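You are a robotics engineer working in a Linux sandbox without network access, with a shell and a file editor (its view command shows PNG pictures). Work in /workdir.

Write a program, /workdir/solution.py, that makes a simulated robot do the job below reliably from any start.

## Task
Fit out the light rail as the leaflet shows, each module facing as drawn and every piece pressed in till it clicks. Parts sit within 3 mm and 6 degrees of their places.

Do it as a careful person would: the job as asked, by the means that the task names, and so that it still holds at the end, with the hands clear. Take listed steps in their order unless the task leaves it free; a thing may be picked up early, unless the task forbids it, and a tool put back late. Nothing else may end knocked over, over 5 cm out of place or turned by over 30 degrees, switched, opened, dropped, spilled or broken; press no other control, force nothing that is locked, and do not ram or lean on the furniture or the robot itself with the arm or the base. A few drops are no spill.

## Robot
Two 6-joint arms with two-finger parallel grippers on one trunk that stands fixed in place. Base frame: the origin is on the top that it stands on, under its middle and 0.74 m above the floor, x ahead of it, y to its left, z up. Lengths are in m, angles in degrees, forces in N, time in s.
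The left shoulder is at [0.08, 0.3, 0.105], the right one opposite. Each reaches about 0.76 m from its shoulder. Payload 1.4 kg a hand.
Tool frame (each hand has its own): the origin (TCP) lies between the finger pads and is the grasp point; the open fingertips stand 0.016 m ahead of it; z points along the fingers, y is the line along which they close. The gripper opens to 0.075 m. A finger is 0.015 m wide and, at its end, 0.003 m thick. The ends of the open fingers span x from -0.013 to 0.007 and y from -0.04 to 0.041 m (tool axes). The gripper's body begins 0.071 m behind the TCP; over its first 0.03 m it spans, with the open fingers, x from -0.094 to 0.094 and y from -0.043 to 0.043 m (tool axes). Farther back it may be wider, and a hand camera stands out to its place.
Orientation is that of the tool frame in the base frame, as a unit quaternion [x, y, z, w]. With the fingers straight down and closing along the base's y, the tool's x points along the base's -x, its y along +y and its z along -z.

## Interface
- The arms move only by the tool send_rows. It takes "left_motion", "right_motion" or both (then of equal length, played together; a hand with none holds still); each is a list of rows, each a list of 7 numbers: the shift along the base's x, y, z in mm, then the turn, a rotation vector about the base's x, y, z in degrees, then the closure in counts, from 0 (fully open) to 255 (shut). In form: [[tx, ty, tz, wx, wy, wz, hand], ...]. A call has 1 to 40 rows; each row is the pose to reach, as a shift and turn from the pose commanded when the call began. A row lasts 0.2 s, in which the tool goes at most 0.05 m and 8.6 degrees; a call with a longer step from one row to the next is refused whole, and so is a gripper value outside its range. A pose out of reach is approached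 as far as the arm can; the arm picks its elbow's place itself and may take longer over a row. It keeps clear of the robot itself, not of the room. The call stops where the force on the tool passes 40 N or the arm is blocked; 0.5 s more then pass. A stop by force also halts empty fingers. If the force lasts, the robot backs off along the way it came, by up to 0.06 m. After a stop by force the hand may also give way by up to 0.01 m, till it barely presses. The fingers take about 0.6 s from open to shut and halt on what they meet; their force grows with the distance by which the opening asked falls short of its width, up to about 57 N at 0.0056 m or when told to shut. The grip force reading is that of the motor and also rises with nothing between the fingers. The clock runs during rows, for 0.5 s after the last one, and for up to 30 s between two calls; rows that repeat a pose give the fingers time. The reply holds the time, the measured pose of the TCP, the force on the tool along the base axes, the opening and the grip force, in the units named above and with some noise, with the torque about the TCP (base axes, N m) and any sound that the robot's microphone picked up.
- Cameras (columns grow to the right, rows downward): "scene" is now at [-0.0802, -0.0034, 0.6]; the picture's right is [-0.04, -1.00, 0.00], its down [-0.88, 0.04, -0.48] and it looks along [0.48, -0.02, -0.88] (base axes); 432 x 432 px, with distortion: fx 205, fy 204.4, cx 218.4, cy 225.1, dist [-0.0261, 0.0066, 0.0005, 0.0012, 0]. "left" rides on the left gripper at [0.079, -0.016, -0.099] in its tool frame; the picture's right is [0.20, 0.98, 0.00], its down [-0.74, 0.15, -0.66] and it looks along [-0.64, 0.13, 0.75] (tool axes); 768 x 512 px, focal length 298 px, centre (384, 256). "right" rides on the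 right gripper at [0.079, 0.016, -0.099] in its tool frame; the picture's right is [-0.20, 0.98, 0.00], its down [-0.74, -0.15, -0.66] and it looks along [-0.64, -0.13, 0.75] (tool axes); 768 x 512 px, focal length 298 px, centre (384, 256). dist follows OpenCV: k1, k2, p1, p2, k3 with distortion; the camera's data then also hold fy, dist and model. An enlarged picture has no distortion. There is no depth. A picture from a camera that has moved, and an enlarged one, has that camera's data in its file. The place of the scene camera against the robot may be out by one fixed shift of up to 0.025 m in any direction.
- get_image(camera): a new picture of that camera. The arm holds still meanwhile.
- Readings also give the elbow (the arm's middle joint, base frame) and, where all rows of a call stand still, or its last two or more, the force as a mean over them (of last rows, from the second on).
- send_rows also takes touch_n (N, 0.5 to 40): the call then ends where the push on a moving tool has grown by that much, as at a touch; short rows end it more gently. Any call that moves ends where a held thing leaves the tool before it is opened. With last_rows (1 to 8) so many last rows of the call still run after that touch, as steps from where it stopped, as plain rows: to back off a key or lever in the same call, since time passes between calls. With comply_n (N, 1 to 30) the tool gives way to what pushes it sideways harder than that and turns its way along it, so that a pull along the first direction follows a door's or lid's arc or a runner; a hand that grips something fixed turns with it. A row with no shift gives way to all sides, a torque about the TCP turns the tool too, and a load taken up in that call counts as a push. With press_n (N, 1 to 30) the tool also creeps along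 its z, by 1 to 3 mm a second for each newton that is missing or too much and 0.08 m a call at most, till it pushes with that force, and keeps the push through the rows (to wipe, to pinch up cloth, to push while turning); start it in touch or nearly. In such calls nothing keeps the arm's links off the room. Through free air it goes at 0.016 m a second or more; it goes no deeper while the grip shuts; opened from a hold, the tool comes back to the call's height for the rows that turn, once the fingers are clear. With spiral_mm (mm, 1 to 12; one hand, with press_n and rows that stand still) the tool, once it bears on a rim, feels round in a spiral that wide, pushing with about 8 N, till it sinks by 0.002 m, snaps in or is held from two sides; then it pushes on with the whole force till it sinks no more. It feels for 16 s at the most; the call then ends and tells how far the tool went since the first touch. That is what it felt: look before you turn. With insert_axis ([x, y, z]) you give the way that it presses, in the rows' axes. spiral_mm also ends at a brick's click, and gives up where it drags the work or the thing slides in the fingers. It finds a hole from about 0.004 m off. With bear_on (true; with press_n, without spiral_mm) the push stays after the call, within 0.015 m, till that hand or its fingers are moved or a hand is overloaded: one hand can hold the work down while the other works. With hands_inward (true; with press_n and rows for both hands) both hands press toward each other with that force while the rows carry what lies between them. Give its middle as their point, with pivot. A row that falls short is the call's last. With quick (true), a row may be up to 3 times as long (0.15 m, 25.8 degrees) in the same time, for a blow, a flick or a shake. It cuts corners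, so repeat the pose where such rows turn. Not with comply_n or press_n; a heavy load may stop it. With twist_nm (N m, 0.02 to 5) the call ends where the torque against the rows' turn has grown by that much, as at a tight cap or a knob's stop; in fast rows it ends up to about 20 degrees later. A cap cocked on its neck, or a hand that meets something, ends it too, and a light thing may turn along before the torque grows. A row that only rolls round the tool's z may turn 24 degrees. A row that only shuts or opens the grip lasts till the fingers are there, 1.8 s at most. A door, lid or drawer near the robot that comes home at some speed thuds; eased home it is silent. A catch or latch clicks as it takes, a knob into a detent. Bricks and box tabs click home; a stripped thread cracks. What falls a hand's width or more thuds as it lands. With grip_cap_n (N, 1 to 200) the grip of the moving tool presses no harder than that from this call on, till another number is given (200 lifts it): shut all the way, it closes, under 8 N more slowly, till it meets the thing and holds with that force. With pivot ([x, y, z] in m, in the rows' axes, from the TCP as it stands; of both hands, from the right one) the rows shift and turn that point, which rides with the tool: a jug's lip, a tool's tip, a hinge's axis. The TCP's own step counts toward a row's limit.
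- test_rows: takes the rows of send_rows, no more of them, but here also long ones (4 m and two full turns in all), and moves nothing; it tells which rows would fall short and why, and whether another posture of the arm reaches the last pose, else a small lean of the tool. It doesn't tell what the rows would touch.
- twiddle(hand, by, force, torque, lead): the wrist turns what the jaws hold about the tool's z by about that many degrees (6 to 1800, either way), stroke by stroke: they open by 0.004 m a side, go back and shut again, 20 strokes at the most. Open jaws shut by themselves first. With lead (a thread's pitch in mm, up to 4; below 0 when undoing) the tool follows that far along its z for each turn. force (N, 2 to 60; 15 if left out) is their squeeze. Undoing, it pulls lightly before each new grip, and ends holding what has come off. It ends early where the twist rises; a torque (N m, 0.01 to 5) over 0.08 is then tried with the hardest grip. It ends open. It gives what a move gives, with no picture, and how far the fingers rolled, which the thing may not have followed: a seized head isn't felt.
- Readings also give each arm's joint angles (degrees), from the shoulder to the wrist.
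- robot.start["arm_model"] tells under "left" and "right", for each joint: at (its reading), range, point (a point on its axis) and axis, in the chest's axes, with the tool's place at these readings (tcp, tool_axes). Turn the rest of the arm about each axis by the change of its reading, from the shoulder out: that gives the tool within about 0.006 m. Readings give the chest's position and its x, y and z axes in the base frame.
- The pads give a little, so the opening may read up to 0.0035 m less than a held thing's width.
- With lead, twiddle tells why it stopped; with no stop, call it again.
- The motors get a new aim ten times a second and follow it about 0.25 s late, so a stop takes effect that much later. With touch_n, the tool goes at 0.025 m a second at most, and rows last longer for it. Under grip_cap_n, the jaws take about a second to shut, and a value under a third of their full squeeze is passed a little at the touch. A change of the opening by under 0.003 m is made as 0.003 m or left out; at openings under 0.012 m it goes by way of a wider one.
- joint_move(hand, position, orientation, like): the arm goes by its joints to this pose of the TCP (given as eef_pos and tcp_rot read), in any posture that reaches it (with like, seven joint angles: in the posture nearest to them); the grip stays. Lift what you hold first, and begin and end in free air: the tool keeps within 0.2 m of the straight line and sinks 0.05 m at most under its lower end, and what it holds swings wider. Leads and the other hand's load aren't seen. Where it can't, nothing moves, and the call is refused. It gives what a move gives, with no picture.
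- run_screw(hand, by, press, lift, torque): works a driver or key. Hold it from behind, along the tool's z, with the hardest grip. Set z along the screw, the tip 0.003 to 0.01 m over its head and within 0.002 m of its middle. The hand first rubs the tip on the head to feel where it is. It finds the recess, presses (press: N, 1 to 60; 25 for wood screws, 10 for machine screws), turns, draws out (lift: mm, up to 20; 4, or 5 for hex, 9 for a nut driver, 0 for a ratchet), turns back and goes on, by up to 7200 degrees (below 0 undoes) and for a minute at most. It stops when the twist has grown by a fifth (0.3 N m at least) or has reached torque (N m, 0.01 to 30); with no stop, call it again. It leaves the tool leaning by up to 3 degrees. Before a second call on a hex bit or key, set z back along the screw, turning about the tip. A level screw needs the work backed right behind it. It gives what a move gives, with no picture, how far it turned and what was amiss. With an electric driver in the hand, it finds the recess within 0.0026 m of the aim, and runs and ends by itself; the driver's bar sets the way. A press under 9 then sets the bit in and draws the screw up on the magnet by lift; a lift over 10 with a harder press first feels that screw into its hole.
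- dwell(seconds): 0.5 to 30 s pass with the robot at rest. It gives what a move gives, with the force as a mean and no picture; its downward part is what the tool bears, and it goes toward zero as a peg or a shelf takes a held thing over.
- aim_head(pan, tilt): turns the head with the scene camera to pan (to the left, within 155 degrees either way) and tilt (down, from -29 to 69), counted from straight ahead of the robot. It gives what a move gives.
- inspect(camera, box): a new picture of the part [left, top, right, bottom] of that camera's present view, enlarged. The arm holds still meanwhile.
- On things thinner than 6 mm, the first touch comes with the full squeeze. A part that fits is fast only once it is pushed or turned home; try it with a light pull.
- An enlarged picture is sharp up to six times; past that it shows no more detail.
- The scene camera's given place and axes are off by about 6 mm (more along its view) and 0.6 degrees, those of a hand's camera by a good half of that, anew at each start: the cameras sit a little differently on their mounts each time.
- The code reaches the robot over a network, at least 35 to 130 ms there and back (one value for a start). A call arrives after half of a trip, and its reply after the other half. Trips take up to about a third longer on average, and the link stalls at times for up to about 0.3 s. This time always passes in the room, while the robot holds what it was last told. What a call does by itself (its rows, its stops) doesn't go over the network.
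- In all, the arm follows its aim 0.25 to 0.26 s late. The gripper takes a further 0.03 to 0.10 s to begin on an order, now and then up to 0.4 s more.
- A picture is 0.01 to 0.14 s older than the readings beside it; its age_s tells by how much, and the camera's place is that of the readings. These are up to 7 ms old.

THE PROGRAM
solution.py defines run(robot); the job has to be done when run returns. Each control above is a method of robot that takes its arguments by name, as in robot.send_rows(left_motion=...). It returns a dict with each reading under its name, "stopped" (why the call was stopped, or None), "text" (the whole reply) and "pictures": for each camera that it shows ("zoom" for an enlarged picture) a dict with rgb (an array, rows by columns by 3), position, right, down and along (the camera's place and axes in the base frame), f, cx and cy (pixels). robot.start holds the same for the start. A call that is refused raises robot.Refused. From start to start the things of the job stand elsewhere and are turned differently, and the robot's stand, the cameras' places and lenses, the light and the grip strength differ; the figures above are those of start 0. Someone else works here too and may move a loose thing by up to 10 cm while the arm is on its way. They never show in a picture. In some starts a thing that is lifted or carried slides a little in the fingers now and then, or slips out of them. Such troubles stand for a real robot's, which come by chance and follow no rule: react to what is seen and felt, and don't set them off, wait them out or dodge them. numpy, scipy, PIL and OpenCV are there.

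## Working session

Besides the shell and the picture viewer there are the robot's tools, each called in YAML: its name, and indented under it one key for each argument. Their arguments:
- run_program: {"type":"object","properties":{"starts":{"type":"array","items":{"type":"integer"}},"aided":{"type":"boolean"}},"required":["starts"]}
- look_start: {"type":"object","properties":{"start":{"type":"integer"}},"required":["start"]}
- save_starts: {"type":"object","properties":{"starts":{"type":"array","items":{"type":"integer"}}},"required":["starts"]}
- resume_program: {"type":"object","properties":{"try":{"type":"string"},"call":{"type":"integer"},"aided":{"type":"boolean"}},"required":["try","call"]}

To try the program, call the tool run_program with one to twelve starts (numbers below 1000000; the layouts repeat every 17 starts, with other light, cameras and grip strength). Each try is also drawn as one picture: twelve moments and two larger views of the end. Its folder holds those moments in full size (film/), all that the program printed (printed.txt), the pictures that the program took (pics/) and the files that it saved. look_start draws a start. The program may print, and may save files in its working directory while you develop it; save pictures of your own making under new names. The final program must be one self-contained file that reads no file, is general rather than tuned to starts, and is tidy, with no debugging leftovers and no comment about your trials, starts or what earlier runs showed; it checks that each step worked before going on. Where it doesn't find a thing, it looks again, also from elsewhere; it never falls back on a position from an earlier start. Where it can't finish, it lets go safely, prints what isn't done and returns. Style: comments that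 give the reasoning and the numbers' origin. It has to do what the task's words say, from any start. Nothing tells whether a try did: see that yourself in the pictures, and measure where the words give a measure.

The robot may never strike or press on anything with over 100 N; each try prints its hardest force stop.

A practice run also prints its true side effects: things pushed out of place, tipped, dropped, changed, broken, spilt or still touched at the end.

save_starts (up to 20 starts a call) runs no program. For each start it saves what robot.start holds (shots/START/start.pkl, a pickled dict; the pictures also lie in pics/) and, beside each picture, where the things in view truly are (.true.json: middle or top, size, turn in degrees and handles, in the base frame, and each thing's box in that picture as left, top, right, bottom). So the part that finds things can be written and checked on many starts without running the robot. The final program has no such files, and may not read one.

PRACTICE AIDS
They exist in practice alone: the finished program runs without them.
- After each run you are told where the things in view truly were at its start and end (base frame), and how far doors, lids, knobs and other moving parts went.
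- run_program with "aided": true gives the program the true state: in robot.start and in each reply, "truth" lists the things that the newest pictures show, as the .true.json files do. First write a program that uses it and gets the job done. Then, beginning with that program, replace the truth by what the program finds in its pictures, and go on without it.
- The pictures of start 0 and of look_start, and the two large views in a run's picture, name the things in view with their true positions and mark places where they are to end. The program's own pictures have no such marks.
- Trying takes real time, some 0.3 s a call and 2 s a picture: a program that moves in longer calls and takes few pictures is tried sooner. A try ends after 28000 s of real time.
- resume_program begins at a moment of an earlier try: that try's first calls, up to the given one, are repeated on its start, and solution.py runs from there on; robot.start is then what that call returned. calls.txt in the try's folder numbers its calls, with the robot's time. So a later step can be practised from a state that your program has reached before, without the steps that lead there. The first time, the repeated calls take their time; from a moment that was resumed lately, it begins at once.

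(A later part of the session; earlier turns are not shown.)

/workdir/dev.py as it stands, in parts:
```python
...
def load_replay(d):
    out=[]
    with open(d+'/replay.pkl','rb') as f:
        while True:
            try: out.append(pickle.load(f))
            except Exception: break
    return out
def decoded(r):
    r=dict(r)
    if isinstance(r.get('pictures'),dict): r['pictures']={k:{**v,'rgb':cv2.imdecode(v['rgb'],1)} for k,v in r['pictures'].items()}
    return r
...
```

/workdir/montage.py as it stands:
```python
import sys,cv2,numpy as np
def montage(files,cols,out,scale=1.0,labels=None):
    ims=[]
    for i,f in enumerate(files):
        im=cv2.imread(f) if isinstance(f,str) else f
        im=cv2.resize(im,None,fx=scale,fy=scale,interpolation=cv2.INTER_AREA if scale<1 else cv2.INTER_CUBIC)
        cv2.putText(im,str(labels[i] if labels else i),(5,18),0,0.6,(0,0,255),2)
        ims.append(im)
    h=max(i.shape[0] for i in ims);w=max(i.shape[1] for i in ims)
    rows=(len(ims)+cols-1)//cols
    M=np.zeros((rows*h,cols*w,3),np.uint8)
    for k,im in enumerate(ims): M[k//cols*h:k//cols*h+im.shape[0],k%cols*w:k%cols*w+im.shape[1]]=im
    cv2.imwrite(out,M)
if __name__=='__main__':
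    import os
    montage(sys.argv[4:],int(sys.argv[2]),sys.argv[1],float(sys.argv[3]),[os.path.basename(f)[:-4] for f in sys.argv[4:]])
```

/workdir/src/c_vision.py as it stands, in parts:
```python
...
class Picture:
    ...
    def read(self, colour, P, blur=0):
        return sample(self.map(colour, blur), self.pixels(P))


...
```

run_program:
  starts: [17,18,19,20,21,22,23,24,25]
  aided: true

```text
start 17: the program ran to its end; ended at 10 s after 12 calls; force stops 0; side effects: none; picture: runs/017_start17/film.png
truly, at the start (base frame, m): feed module middle [0.735, 0.383, 0.013], turned 100.0 degrees; green light module middle [0.541, 0.495, 0.016], turned -39.0 degrees; red light module middle [0.315, -0.045, 0.016], turned 165.0 degrees; white light module middle [0.284, 0.225, 0.016], turned 48.0 degrees; yellow light module middle [0.115, 0.045, 0.016], turned 155.0 degrees; purple light module middle [0.163, -0.184, 0.016], turned -179.0 degrees; end cap middle [0.24, 0.146, 0.011], turned 100.0 degrees; end cap middle [0.163, 0.184, 0.011], turned 19.0 degrees; light rail leaflet middle [0.266, 0.544, 0.133], turned 36.0 degrees
truly, at the end (base frame, m): feed module middle [0.735, 0.383, 0.013], turned 100.0 degrees; green light module middle [0.541, 0.495, 0.016], turned -39.0 degrees; red light module middle [0.315, -0.045, 0.016], turned 165.0 degrees; white light module middle [0.284, 0.225, 0.016], turned 48.0 degrees; yellow light module middle [0.115, 0.045, 0.016], turned 155.0 degrees; end cap middle [0.24, 0.146, 0.011], turned 100.0 degrees; end cap middle [0.163, 0.184, 0.011], turned 19.0 degrees; light rail leaflet middle [0.266, 0.544, 0.133], turned 36.0 degrees

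start 18: the program ran to its end; ended at 10 s after 12 calls; force stops 0; side effects: none; picture: runs/017_start18/film.png
truly, at the start (base frame, m): feed module middle [0.698, 0.454, 0.013], turned 132.0 degrees; green light module middle [0.65, 0.261, 0.016], turned 127.0 degrees; red light module middle [0.123, -0.017, 0.016], turned 100.0 degrees; white light module middle [0.35, 0.262, 0.016], turned 165.0 degrees; yellow light module middle [0.367, -0.14, 0.016], turned 67.0 degrees; purple light module middle [0.251, -0.243, 0.016], turned 64.0 degrees; end cap middle [0.155, 0.079, 0.011], turned 67.0 degrees; end cap middle [0.325, 0.157, 0.011], turned 96.0 degrees; light rail leaflet middle [0.301, 0.507, 0.133], turned 52.0 degrees
truly, at the end (base frame, m): feed module middle [0.698, 0.454, 0.013], turned 132.0 degrees; green light module middle [0.65, 0.261, 0.016], turned 127.0 degrees; red light module middle [0.123, -0.017, 0.016], turned 100.0 degrees; white light module middle [0.35, 0.262, 0.016], turned 165.0 degrees; yellow light module middle [0.367, -0.14, 0.016], turned 67.0 degrees; end cap middle [0.155, 0.079, 0.011], turned 67.0 degrees; end cap middle [0.325, 0.157, 0.011], turned 96.0 degrees; light rail leaflet middle [0.301, 0.507, 0.133], turned 52.0 degrees

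start 19: the program ran to its end; ended at 11 s after 12 calls; force stops 0; side effects: none; picture: runs/017_start19/film.png
truly, at the start (base frame, m): feed module middle [0.229, -0.478, 0.013], turned -153.0 degrees; green light module middle [0.32, -0.471, 0.016], turned 71.0 degrees; red light module middle [0.362, 0.109, 0.016], turned 67.0 degrees; white light module middle [0.374, -0.58, 0.016], turned 20.0 degrees; yellow light module middle [0.14, 0.194, 0.016], turned 161.0 degrees; purple light module middle [0.322, 0.264, 0.016], turned -103.0 degrees; end cap middle [0.336, -0.162, 0.011], turned 106.0 degrees; end cap middle [0.137, -0.412, 0.011], turned 58.0 degrees; light rail leaflet middle [0.546, -0.245, 0.133], turned -88.0 degrees
truly, at the end (base frame, m): feed module middle [0.229, -0.478, 0.013], turned -153.0 degrees; green light module middle [0.32, -0.471, 0.016], turned 71.0 degrees; red light module middle [0.362, 0.109, 0.016], turned 67.0 degrees; white light module middle [0.374, -0.58, 0.016], turned 20.0 degrees; yellow light module middle [0.14, 0.194, 0.016], turned 161.0 degrees; purple light module middle [0.322, 0.264, 0.016], turned -103.0 degrees; end cap middle [0.336, -0.162, 0.011], turned 106.0 degrees; end cap middle [0.137, -0.412, 0.011], turned 58.0 degrees; light rail leaflet middle [0.546, -0.245, 0.133], turned -88.0 degrees

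start 20: the program ran to its end; ended at 11 s after 12 calls; force stops 0; side effects: none; picture: runs/017_start20/film.png
truly, at the start (base frame, m): feed module middle [0.221, -0.075, 0.013], turned 144.0 degrees; green light module middle [0.114, -0.143, 0.016], turned 109.0 degrees; red light module middle [0.523, 0.716, 0.016], turned 74.0 degrees; white light module middle [0.372, 0.04, 0.016], turned -74.0 degrees; yellow light module middle [0.532, 0.546, 0.016], turned -177.0 degrees; purple light module middle [0.329, 0.332, 0.016], turned -91.0 degrees; end cap middle [0.422, 0.15, 0.011], turned 101.0 degrees; end cap middle [0.178, 0.014, 0.011], turned -70.0 degrees; light rail leaflet middle [0.633, -0.029, 0.133], turned -130.0 degrees
truly, at the end (base frame, m): feed module middle [0.221, -0.075, 0.013], turned 144.0 degrees; green light module middle [0.114, -0.143, 0.016], turned 109.0 degrees; red light module middle [0.523, 0.716, 0.016], turned 74.0 degrees; white light module middle [0.372, 0.04, 0.016], turned -74.0 degrees; yellow light module middle [0.532, 0.546, 0.016], turned -177.0 degrees; purple light module middle [0.329, 0.332, 0.016], turned -91.0 degrees; end cap middle [0.422, 0.15, 0.011], turned 101.0 degrees; end cap middle [0.178, 0.014, 0.011], turned -70.0 degrees; light rail leaflet middle [0.633, -0.029, 0.133], turned -130.0 degrees

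start 21: the program ran to its end; ended at 11 s after 12 calls; force stops 0; side effects: none; picture: runs/017_start21/film.png
truly, at the start (base frame, m): feed module middle [0.084, 0.081, 0.013], turned -5.0 degrees; green light module middle [0.115, -0.139, 0.016], turned 0.0 degrees; red light module middle [0.415, 0.193, 0.016], turned -24.0 degrees; white light module middle [0.177, -0.237, 0.016], turned -155.0 degrees; yellow light module middle [0.207, 0.16, 0.016], turned -145.0 degrees; purple light module middle [0.278, 0.08, 0.016], turned -144.0 degrees; end cap middle [0.211, -0.013, 0.011], turned -108.0 degrees; end cap middle [0.034, -0.087, 0.011], turned -97.0 degrees; light rail leaflet middle [0.538, -0.045, 0.133], turned -117.0 degrees
truly, at the end (base frame, m): feed module middle [0.084, 0.081, 0.013], turned -5.0 degrees; green light module middle [0.115, -0.139, 0.016], turned 0.0 degrees; red light module middle [0.415, 0.193, 0.016], turned -24.0 degrees; white light module middle [0.177, -0.237, 0.016], turned -155.0 degrees; yellow light module middle [0.207, 0.16, 0.016], turned -145.0 degrees; purple light module middle [0.278, 0.08, 0.016], turned -144.0 degrees; end cap middle [0.211, -0.013, 0.011], turned -108.0 degrees; end cap middle [0.034, -0.087, 0.011], turned -97.0 degrees; light rail leaflet middle [0.538, -0.045, 0.133], turned -117.0 degrees

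start 22: the program ran to its end; ended at 10 s after 12 calls; force stops 0; side effects: none; picture: runs/017_start22/film.png
truly, at the start (base frame, m): feed module middle [0.247, -0.16, 0.013], turned -131.0 degrees; green light module middle [-0.044, 0.149, 0.016], turned 101.0 degrees; red light module middle [0.245, 0.269, 0.016], turned -80.0 degrees; white light module middle [0.331, 0.13, 0.016], turned 131.0 degrees; yellow light module middle [0.625, 0.195, 0.016], turned 10.0 degrees; purple light module middle [0.453, 0.044, 0.016], turned 79.0 degrees; end cap middle [0.494, 0.481, 0.011], turned 106.0 degrees; end cap middle [0.307, 0.024, 0.011], turned 138.0 degrees; light rail leaflet middle [0.536, -0.091, 0.133], turned -135.0 degrees
truly, at the end (base frame, m): feed module middle [0.247, -0.16, 0.013], turned -131.0 degrees; red light module middle [0.245, 0.269, 0.016], turned -80.0 degrees; white light module middle [0.331, 0.13, 0.016], turned 131.0 degrees; yellow light module middle [0.625, 0.195, 0.016], turned 10.0 degrees; purple light module middle [0.453, 0.044, 0.016], turned 79.0 degrees; end cap middle [0.494, 0.481, 0.011], turned 106.0 degrees; end cap middle [0.307, 0.024, 0.011], turned 138.0 degrees; light rail leaflet middle [0.536, -0.091, 0.133], turned -135.0 degrees

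start 23: the program ran to its end; ended at 11 s after 12 calls; force stops 0; side effects: none; picture: runs/017_start23/film.png
truly, at the start (base frame, m): feed module middle [0.38, -0.286, 0.013], turned 92.0 degrees; green light module middle [0.166, -0.496, 0.016], turned -6.0 degrees; red light module middle [0.297, -0.072, 0.016], turned -149.0 degrees; white light module middle [0.327, -0.496, 0.016], turned -45.0 degrees; yellow light module middle [0.21, 0.16, 0.016], turned -138.0 degrees; purple light module middle [0.166, -0.016, 0.016], turned -125.0 degrees; end cap middle [0.294, -0.22, 0.011], turned -12.0 degrees; end cap middle [0.339, 0.043, 0.011], turned 103.0 degrees; light rail leaflet middle [0.572, -0.056, 0.133], turned -97.0 degrees
truly, at the end (base frame, m): feed module middle [0.38, -0.286, 0.013], turned 92.0 degrees; green light module middle [0.166, -0.496, 0.016], turned -6.0 degrees; red light module middle [0.297, -0.072, 0.016], turned -149.0 degrees; white light module middle [0.327, -0.496, 0.016], turned -45.0 degrees; yellow light module middle [0.21, 0.16, 0.016], turned -138.0 degrees; purple light module middle [0.166, -0.016, 0.016], turned -125.0 degrees; end cap middle [0.294, -0.22, 0.011], turned -12.0 degrees; end cap middle [0.339, 0.043, 0.011], turned 103.0 degrees; light rail leaflet middle [0.572, -0.056, 0.133], turned -97.0 degrees

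start 24: the program ran to its end; ended at 8 s after 10 calls; force stops 0; side effects: none; picture: runs/017_start24/film.png
truly, at the start (base frame, m): feed module middle [0.377, 0.07, 0.013], turned -37.0 degrees; green light module middle [0.119, -0.053, 0.016], turned 170.0 degrees; red light module middle [0.082, -0.456, 0.016], turned -164.0 degrees; white light module middle [0.162, 0.126, 0.016], turned 167.0 degrees; yellow light module middle [0.233, -0.612, 0.016], turned 68.0 degrees; purple light module middle [0.002, -0.596, 0.016], turned 141.0 degrees; end cap middle [0.306, -0.291, 0.011], turned 109.0 degrees; end cap middle [0.402, -0.116, 0.011], turned 115.0 degrees
truly, at the end (base frame, m): feed module middle [0.377, 0.07, 0.013], turned -37.0 degrees; green light module middle [0.119, -0.053, 0.016], turned 170.0 degrees; white light module middle [0.162, 0.126, 0.016], turned 167.0 degrees; end cap middle [0.306, -0.291, 0.011], turned 109.0 degrees; end cap middle [0.402, -0.116, 0.011], turned 115.0 degrees

start 25: the program ran to its end; ended at 11 s after 12 calls; force stops 0; side effects: none; picture: runs/017_start25/film.png
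truly, at the start (base frame, m): feed module middle [0.175, 0.062, 0.013], turned -19.0 degrees; green light module middle [0.382, 0.015, 0.016], turned -122.0 degrees; red light module middle [0.46, 0.418, 0.016], turned -138.0 degrees; white light module middle [0.438, 0.225, 0.016], turned 101.0 degrees; yellow light module middle [0.675, 0.348, 0.016], turned 93.0 degrees; purple light module middle [0.284, 0.317, 0.016], turned -77.0 degrees; end cap middle [0.544, 0.288, 0.011], turned 117.0 degrees; end cap middle [0.565, 0.2, 0.011], turned 90.0 degrees; light rail leaflet middle [0.634, -0.018, 0.133], turned -138.0 degrees
truly, at the end (base frame, m): feed module middle [0.175, 0.062, 0.013], turned -19.0 degrees; green light module middle [0.382, 0.015, 0.016], turned -122.0 degrees; red light module middle [0.46, 0.418, 0.016], turned -138.0 degrees; white light module middle [0.438, 0.225, 0.016], turned 101.0 degrees; yellow light module middle [0.675, 0.348, 0.016], turned 93.0 degrees; purple light module middle [0.284, 0.317, 0.016], turned -77.0 degrees; end cap middle [0.544, 0.288, 0.011], turned 117.0 degrees; end cap middle [0.565, 0.2, 0.011], turned 90.0 degrees; light rail leaflet middle [0.634, -0.018, 0.133], turned -138.0 degrees
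```

run_program:
  starts: [26,27,28,29,30,31,32,33]
  aided: true

```text
start 26: the program ran to its end; ended at 11 s after 12 calls; force stops 0; side effects: none; picture: runs/018_start26/film.png
truly, at the start (base frame, m): feed module middle [0.264, 0.038, 0.013], turned -30.0 degrees; green light module middle [0.337, -0.062, 0.016], turned 143.0 degrees; red light module middle [0.624, 0.449, 0.016], turned -159.0 degrees; white light module middle [0.056, 0.109, 0.016], turned 73.0 degrees; yellow light module middle [0.598, 0.669, 0.016], turned -44.0 degrees; purple light module middle [0.348, 0.328, 0.016], turned 144.0 degrees; end cap middle [0.425, 0.413, 0.011], turned -54.0 degrees; end cap middle [0.525, 0.278, 0.011], turned -93.0 degrees; light rail leaflet middle [0.645, 0.064, 0.133], turned -154.0 degrees
truly, at the end (base frame, m): feed module middle [0.264, 0.038, 0.013], turned -30.0 degrees; green light module middle [0.337, -0.062, 0.016], turned 143.0 degrees; red light module middle [0.624, 0.449, 0.016], turned -159.0 degrees; yellow light module middle [0.598, 0.669, 0.016], turned -44.0 degrees; purple light module middle [0.348, 0.328, 0.016], turned 144.0 degrees; end cap middle [0.425, 0.413, 0.011], turned -54.0 degrees; end cap middle [0.525, 0.278, 0.011], turned -93.0 degrees; light rail leaflet middle [0.645, 0.064, 0.133], turned -154.0 degrees

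start 27: the program ran to its end; ended at 10 s after 12 calls; force stops 0; side effects: none; picture: runs/018_start27/film.png
truly, at the start (base frame, m): feed module middle [0.188, -0.633, 0.013], turned -72.0 degrees; green light module middle [0.346, -0.623, 0.016], turned -26.0 degrees; red light module middle [0.376, -0.205, 0.016], turned -92.0 degrees; white light module middle [0.184, -0.366, 0.016], turned 92.0 degrees; yellow light module middle [0.312, 0.091, 0.016], turned 138.0 degrees; purple light module middle [0.223, 0.154, 0.016], turned -103.0 degrees; end cap middle [0.409, -0.063, 0.011], turned -121.0 degrees; end cap middle [0.372, -0.324, 0.011], turned -158.0 degrees; light rail leaflet middle [0.592, -0.27, 0.133], turned -86.0 degrees
truly, at the end (base frame, m): feed module middle [0.188, -0.633, 0.013], turned -72.0 degrees; green light module middle [0.346, -0.623, 0.016], turned -26.0 degrees; red light module middle [0.376, -0.205, 0.016], turned -92.0 degrees; white light module middle [0.184, -0.366, 0.016], turned 92.0 degrees; yellow light module middle [0.312, 0.091, 0.016], turned 138.0 degrees; purple light module middle [0.223, 0.154, 0.016], turned -103.0 degrees; end cap middle [0.409, -0.063, 0.011], turned -121.0 degrees; end cap middle [0.372, -0.324, 0.011], turned -158.0 degrees; light rail leaflet middle [0.592, -0.27, 0.133], turned -86.0 degrees

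start 28: the program ran to its end; ended at 11 s after 12 calls; force stops 0; side effects: none; picture: runs/018_start28/film.png
truly, at the start (base frame, m): feed module middle [0.321, -0.093, 0.013], turned -8.0 degrees; red light module middle [0.296, -0.003, 0.016], turned 62.0 degrees; white light module middle [0.384, -0.011, 0.016], turned 9.0 degrees; yellow light module middle [0.168, 0.037, 0.016], turned -88.0 degrees; purple light module middle [0.325, 0.092, 0.016], turned 89.0 degrees; end cap middle [0.413, 0.145, 0.011], turned -29.0 degrees; end cap middle [0.355, -0.468, 0.011], turned 124.0 degrees; light rail leaflet middle [0.581, -0.015, 0.133], turned -85.0 degrees
truly, at the end (base frame, m): feed module middle [0.321, -0.093, 0.013], turned -8.0 degrees; red light module middle [0.296, -0.003, 0.016], turned 62.0 degrees; white light module middle [0.384, -0.011, 0.016], turned 9.0 degrees; yellow light module middle [0.168, 0.037, 0.016], turned -88.0 degrees; purple light module middle [0.325, 0.092, 0.016], turned 89.0 degrees; end cap middle [0.413, 0.145, 0.011], turned -29.0 degrees; end cap middle [0.355, -0.468, 0.011], turned 124.0 degrees; light rail leaflet middle [0.581, -0.015, 0.133], turned -85.0 degrees

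start 29: the program ran to its end; ended at 11 s after 12 calls; force stops 0; side effects: none; picture: runs/018_start29/film.png
truly, at the start (base frame, m): feed module middle [0.221, -0.057, 0.013], turned -138.0 degrees; green light module middle [0.17, -0.197, 0.016], turned -19.0 degrees; red light module middle [0.264, 0.224, 0.016], turned -38.0 degrees; white light module middle [-0.059, 0.134, 0.016], turned 137.0 degrees; yellow light module middle [0.681, 0.337, 0.016], turned -141.0 degrees; purple light module middle [0.51, 0.389, 0.016], turned -35.0 degrees; end cap middle [0.471, 0.166, 0.011], turned 56.0 degrees; end cap middle [0.358, 0.04, 0.011], turned 105.0 degrees; light rail leaflet middle [0.557, -0.009, 0.133], turned -138.0 degrees
truly, at the end (base frame, m): feed module middle [0.221, -0.057, 0.013], turned -138.0 degrees; green light module middle [0.17, -0.197, 0.016], turned -19.0 degrees; red light module middle [0.264, 0.224, 0.016], turned -38.0 degrees; yellow light module middle [0.681, 0.337, 0.016], turned -141.0 degrees; purple light module middle [0.51, 0.389, 0.016], turned -35.0 degrees; end cap middle [0.471, 0.166, 0.011], turned 56.0 degrees; end cap middle [0.358, 0.04, 0.011], turned 105.0 degrees; light rail leaflet middle [0.557, -0.009, 0.133], turned -138.0 degrees

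start 30: the program ran to its end; ended at 11 s after 12 calls; force stops 0; side effects: none; picture: runs/018_start30/film.png
truly, at the start (base frame, m): feed module middle [0.106, 0.027, 0.013], turned 47.0 degrees; green light module middle [0.199, 0.0, 0.016], turned -119.0 degrees; red light module middle [0.548, 0.502, 0.016], turned 82.0 degrees; white light module middle [0.486, 0.209, 0.016], turned 97.0 degrees; yellow light module middle [0.327, 0.283, 0.016], turned -141.0 degrees; purple light module middle [0.636, 0.391, 0.016], turned -35.0 degrees; end cap middle [0.724, 0.439, 0.011], turned 176.0 degrees; end cap middle [0.39, 0.106, 0.011], turned 166.0 degrees; light rail leaflet middle [0.568, 0.011, 0.133], turned -128.0 degrees
truly, at the end (base frame, m): feed module middle [0.106, 0.027, 0.013], turned 47.0 degrees; green light module middle [0.199, 0.0, 0.016], turned -119.0 degrees; red light module middle [0.548, 0.502, 0.016], turned 82.0 degrees; white light module middle [0.486, 0.209, 0.016], turned 97.0 degrees; yellow light module middle [0.327, 0.283, 0.016], turned -141.0 degrees; purple light module middle [0.636, 0.391, 0.016], turned -35.0 degrees; end cap middle [0.724, 0.439, 0.011], turned 176.0 degrees; end cap middle [0.39, 0.106, 0.011], turned 166.0 degrees; light rail leaflet middle [0.568, 0.011, 0.133], turned -128.0 degrees

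start 31: the program ran to its end; ended at 11 s after 12 calls; force stops 0; side effects: none; picture: runs/018_start31/film.png
truly, at the start (base frame, m): feed module middle [0.334, -0.127, 0.013], turned -106.0 degrees; green light module middle [0.107, 0.153, 0.016], turned 21.0 degrees; red light module middle [0.015, 0.655, 0.016], turned 158.0 degrees; white light module middle [0.354, 0.336, 0.016], turned 51.0 degrees; yellow light module middle [0.176, 0.465, 0.016], turned 17.0 degrees; purple light module middle [0.33, 0.528, 0.016], turned 150.0 degrees; end cap middle [0.341, 0.186, 0.011], turned -108.0 degrees; end cap middle [0.294, 0.05, 0.011], turned -156.0 degrees; light rail leaflet middle [0.552, 0.383, 0.133], turned -104.0 degrees
truly, at the end (base frame, m): feed module middle [0.334, -0.127, 0.013], turned -106.0 degrees; green light module middle [0.107, 0.153, 0.016], turned 21.0 degrees; red light module middle [0.015, 0.655, 0.016], turned 158.0 degrees; white light module middle [0.354, 0.336, 0.016], turned 51.0 degrees; yellow light module middle [0.176, 0.465, 0.016], turned 17.0 degrees; purple light module middle [0.33, 0.528, 0.016], turned 150.0 degrees; end cap middle [0.341, 0.186, 0.011], turned -108.0 degrees; end cap middle [0.294, 0.05, 0.011], turned -156.0 degrees; light rail leaflet middle [0.552, 0.383, 0.133], turned -104.0 degrees

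start 32: the program ran to its end; ended at 10 s after 12 calls; force stops 0; side effects: none; picture: runs/018_start32/film.png
truly, at the start (base frame, m): feed module middle [0.225, -0.057, 0.013], turned -38.0 degrees; green light module middle [0.287, -0.203, 0.016], turned -2.0 degrees; red light module middle [0.269, 0.318, 0.016], turned -4.0 degrees; white light module middle [0.075, 0.097, 0.016], turned 74.0 degrees; yellow light module middle [0.577, 0.56, 0.016], turned -57.0 degrees; purple light module middle [0.324, 0.113, 0.016], turned 72.0 degrees; end cap middle [0.539, 0.401, 0.011], turned -67.0 degrees; end cap middle [0.516, 0.266, 0.011], turned -67.0 degrees; light rail leaflet middle [0.561, -0.025, 0.133], turned -145.0 degrees
truly, at the end (base frame, m): feed module middle [0.225, -0.057, 0.013], turned -38.0 degrees; green light module middle [0.287, -0.203, 0.016], turned -2.0 degrees; red light module middle [0.269, 0.318, 0.016], turned -4.0 degrees; white light module middle [0.075, 0.097, 0.016], turned 74.0 degrees; yellow light module middle [0.577, 0.56, 0.016], turned -57.0 degrees; purple light module middle [0.324, 0.113, 0.016], turned 72.0 degrees; end cap middle [0.539, 0.401, 0.011], turned -67.0 degrees; end cap middle [0.516, 0.266, 0.011], turned -67.0 degrees; light rail leaflet middle [0.561, -0.025, 0.133], turned -145.0 degrees

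start 33: the program ran to its end; ended at 11 s after 12 calls; force stops 0; side effects: none; picture: runs/018_start33/film.png
truly, at the start (base frame, m): feed module middle [0.025, -0.123, 0.013], turned -70.0 degrees; green light module middle [0.308, 0.078, 0.016], turned 37.0 degrees; red light module middle [0.262, 0.282, 0.016], turned 54.0 degrees; white light module middle [0.477, 0.207, 0.016], turned -145.0 degrees; yellow light module middle [0.379, 0.371, 0.016], turned -148.0 degrees; purple light module middle [0.543, 0.289, 0.016], turned 89.0 degrees; end cap middle [0.48, 0.396, 0.011], turned 88.0 degrees; end cap middle [0.177, -0.017, 0.011], turned -55.0 degrees; light rail leaflet middle [0.529, -0.051, 0.133], turned -120.0 degrees
truly, at the end (base frame, m): feed module middle [0.025, -0.123, 0.013], turned -70.0 degrees; green light module middle [0.308, 0.078, 0.016], turned 37.0 degrees; red light module middle [0.262, 0.282, 0.016], turned 54.0 degrees; white light module middle [0.477, 0.207, 0.016], turned -145.0 degrees; yellow light module middle [0.379, 0.371, 0.016], turned -148.0 degrees; purple light module middle [0.543, 0.289, 0.016], turned 89.0 degrees; end cap middle [0.48, 0.396, 0.011], turned 88.0 degrees; end cap middle [0.177, -0.017, 0.011], turned -55.0 degrees; light rail leaflet middle [0.529, -0.051, 0.133], turned -120.0 degrees
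```

```bash
cd /workdir && python - <<'EOF'
exec(open('dev.py').read())
ims=[]
for k in range(17,34):
    d=glob.glob(f'runs/01[78]_start{k}')[0]
    P=[decoded(r)['pictures']['zoom']['rgb'][...,::-1].copy() for n,a,r in load_replay(d) if n=='inspect']
    ims.append(P[-1])
montage(ims[:9],3,'v/leaf_a.png',1.0,list(range(9)))
montage(ims[9:],3,'v/leaf_b.png',1.0,list(range(9,17)))
EOF
```

```text
(no output)
```

View /workdir/v/leaf_a.png

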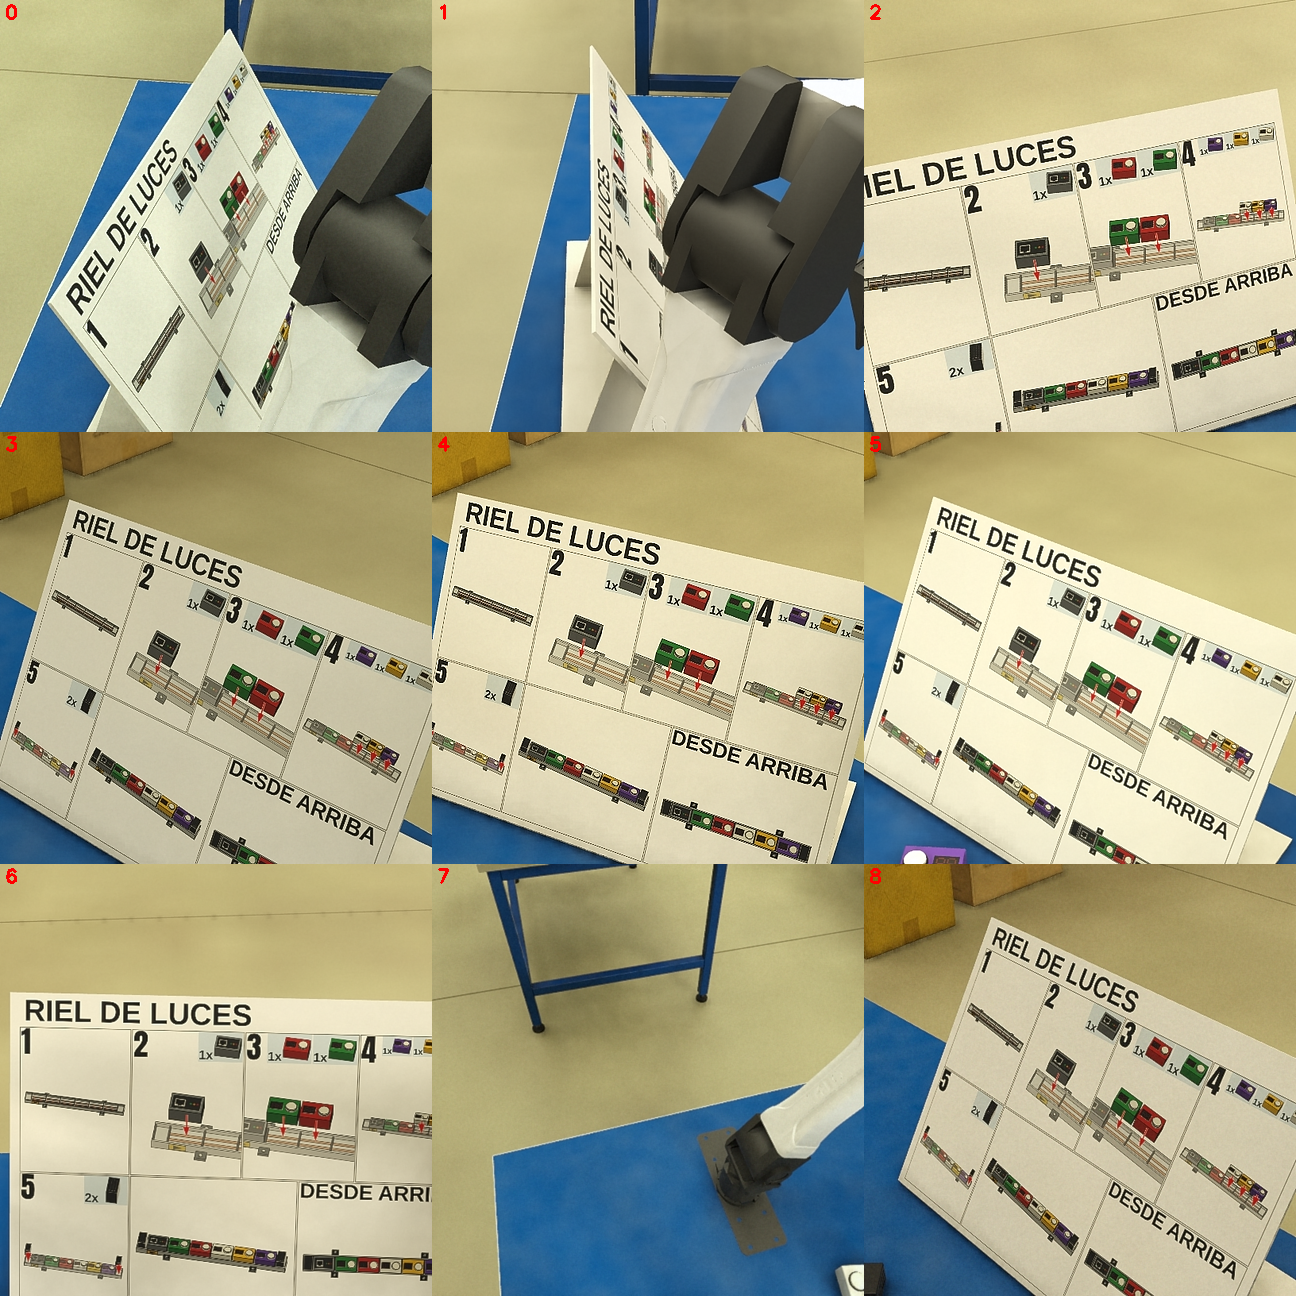

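View /workdir/v/leaf_b.png

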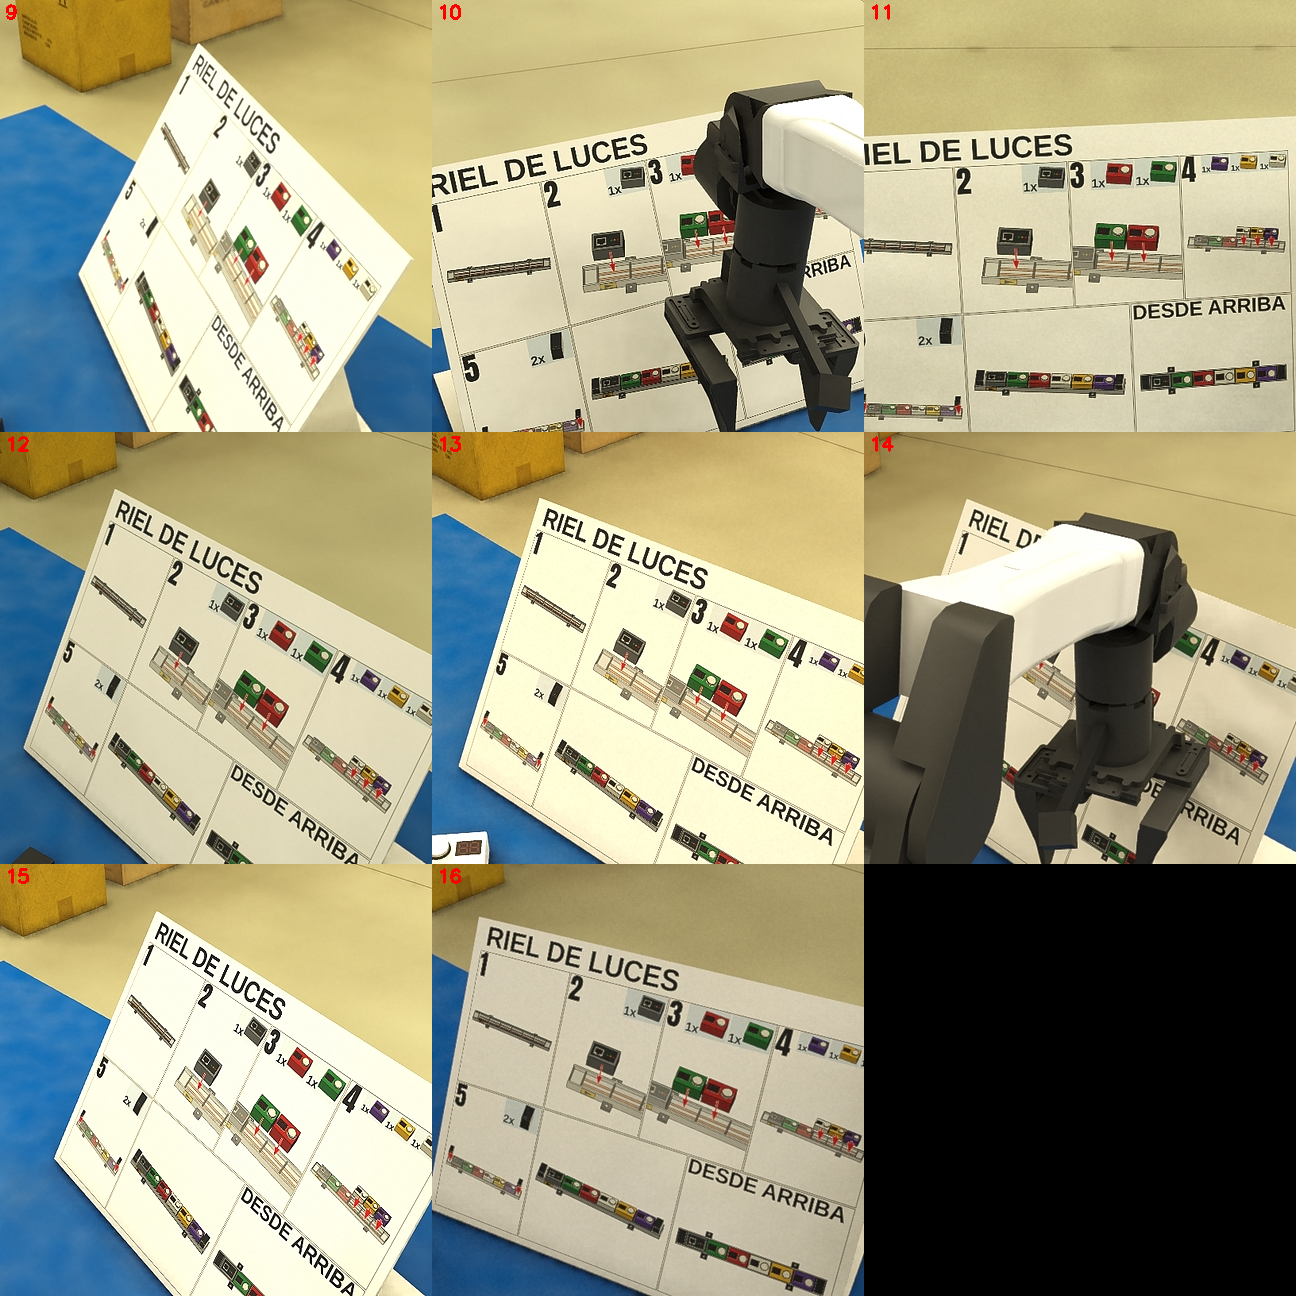

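```bash
cd /workdir && python - <<'EOF'
exec(open('dev.py').read())
ims=[]
for k in (7,0,11,14):
    d=glob.glob(f'runs/01[78]_start{k+17}')[0]
    P=[decoded(r)['pictures']['zoom']['rgb'][...,::-1].copy() for n,a,r in load_replay(d) if n=='inspect']
    ims+=[P[i] for i in (4,3,2,1,0)]
montage(ims,5,'v/sweep_a.png',0.75)
EOF
cat shots/7/pics/*.true.json | python -c "
import sys,re
s=sys.stdin.read()
print(re.findall(r'\{\"name\": \"light rail leaflet[^}]*',s))"
```

```text
[]
```

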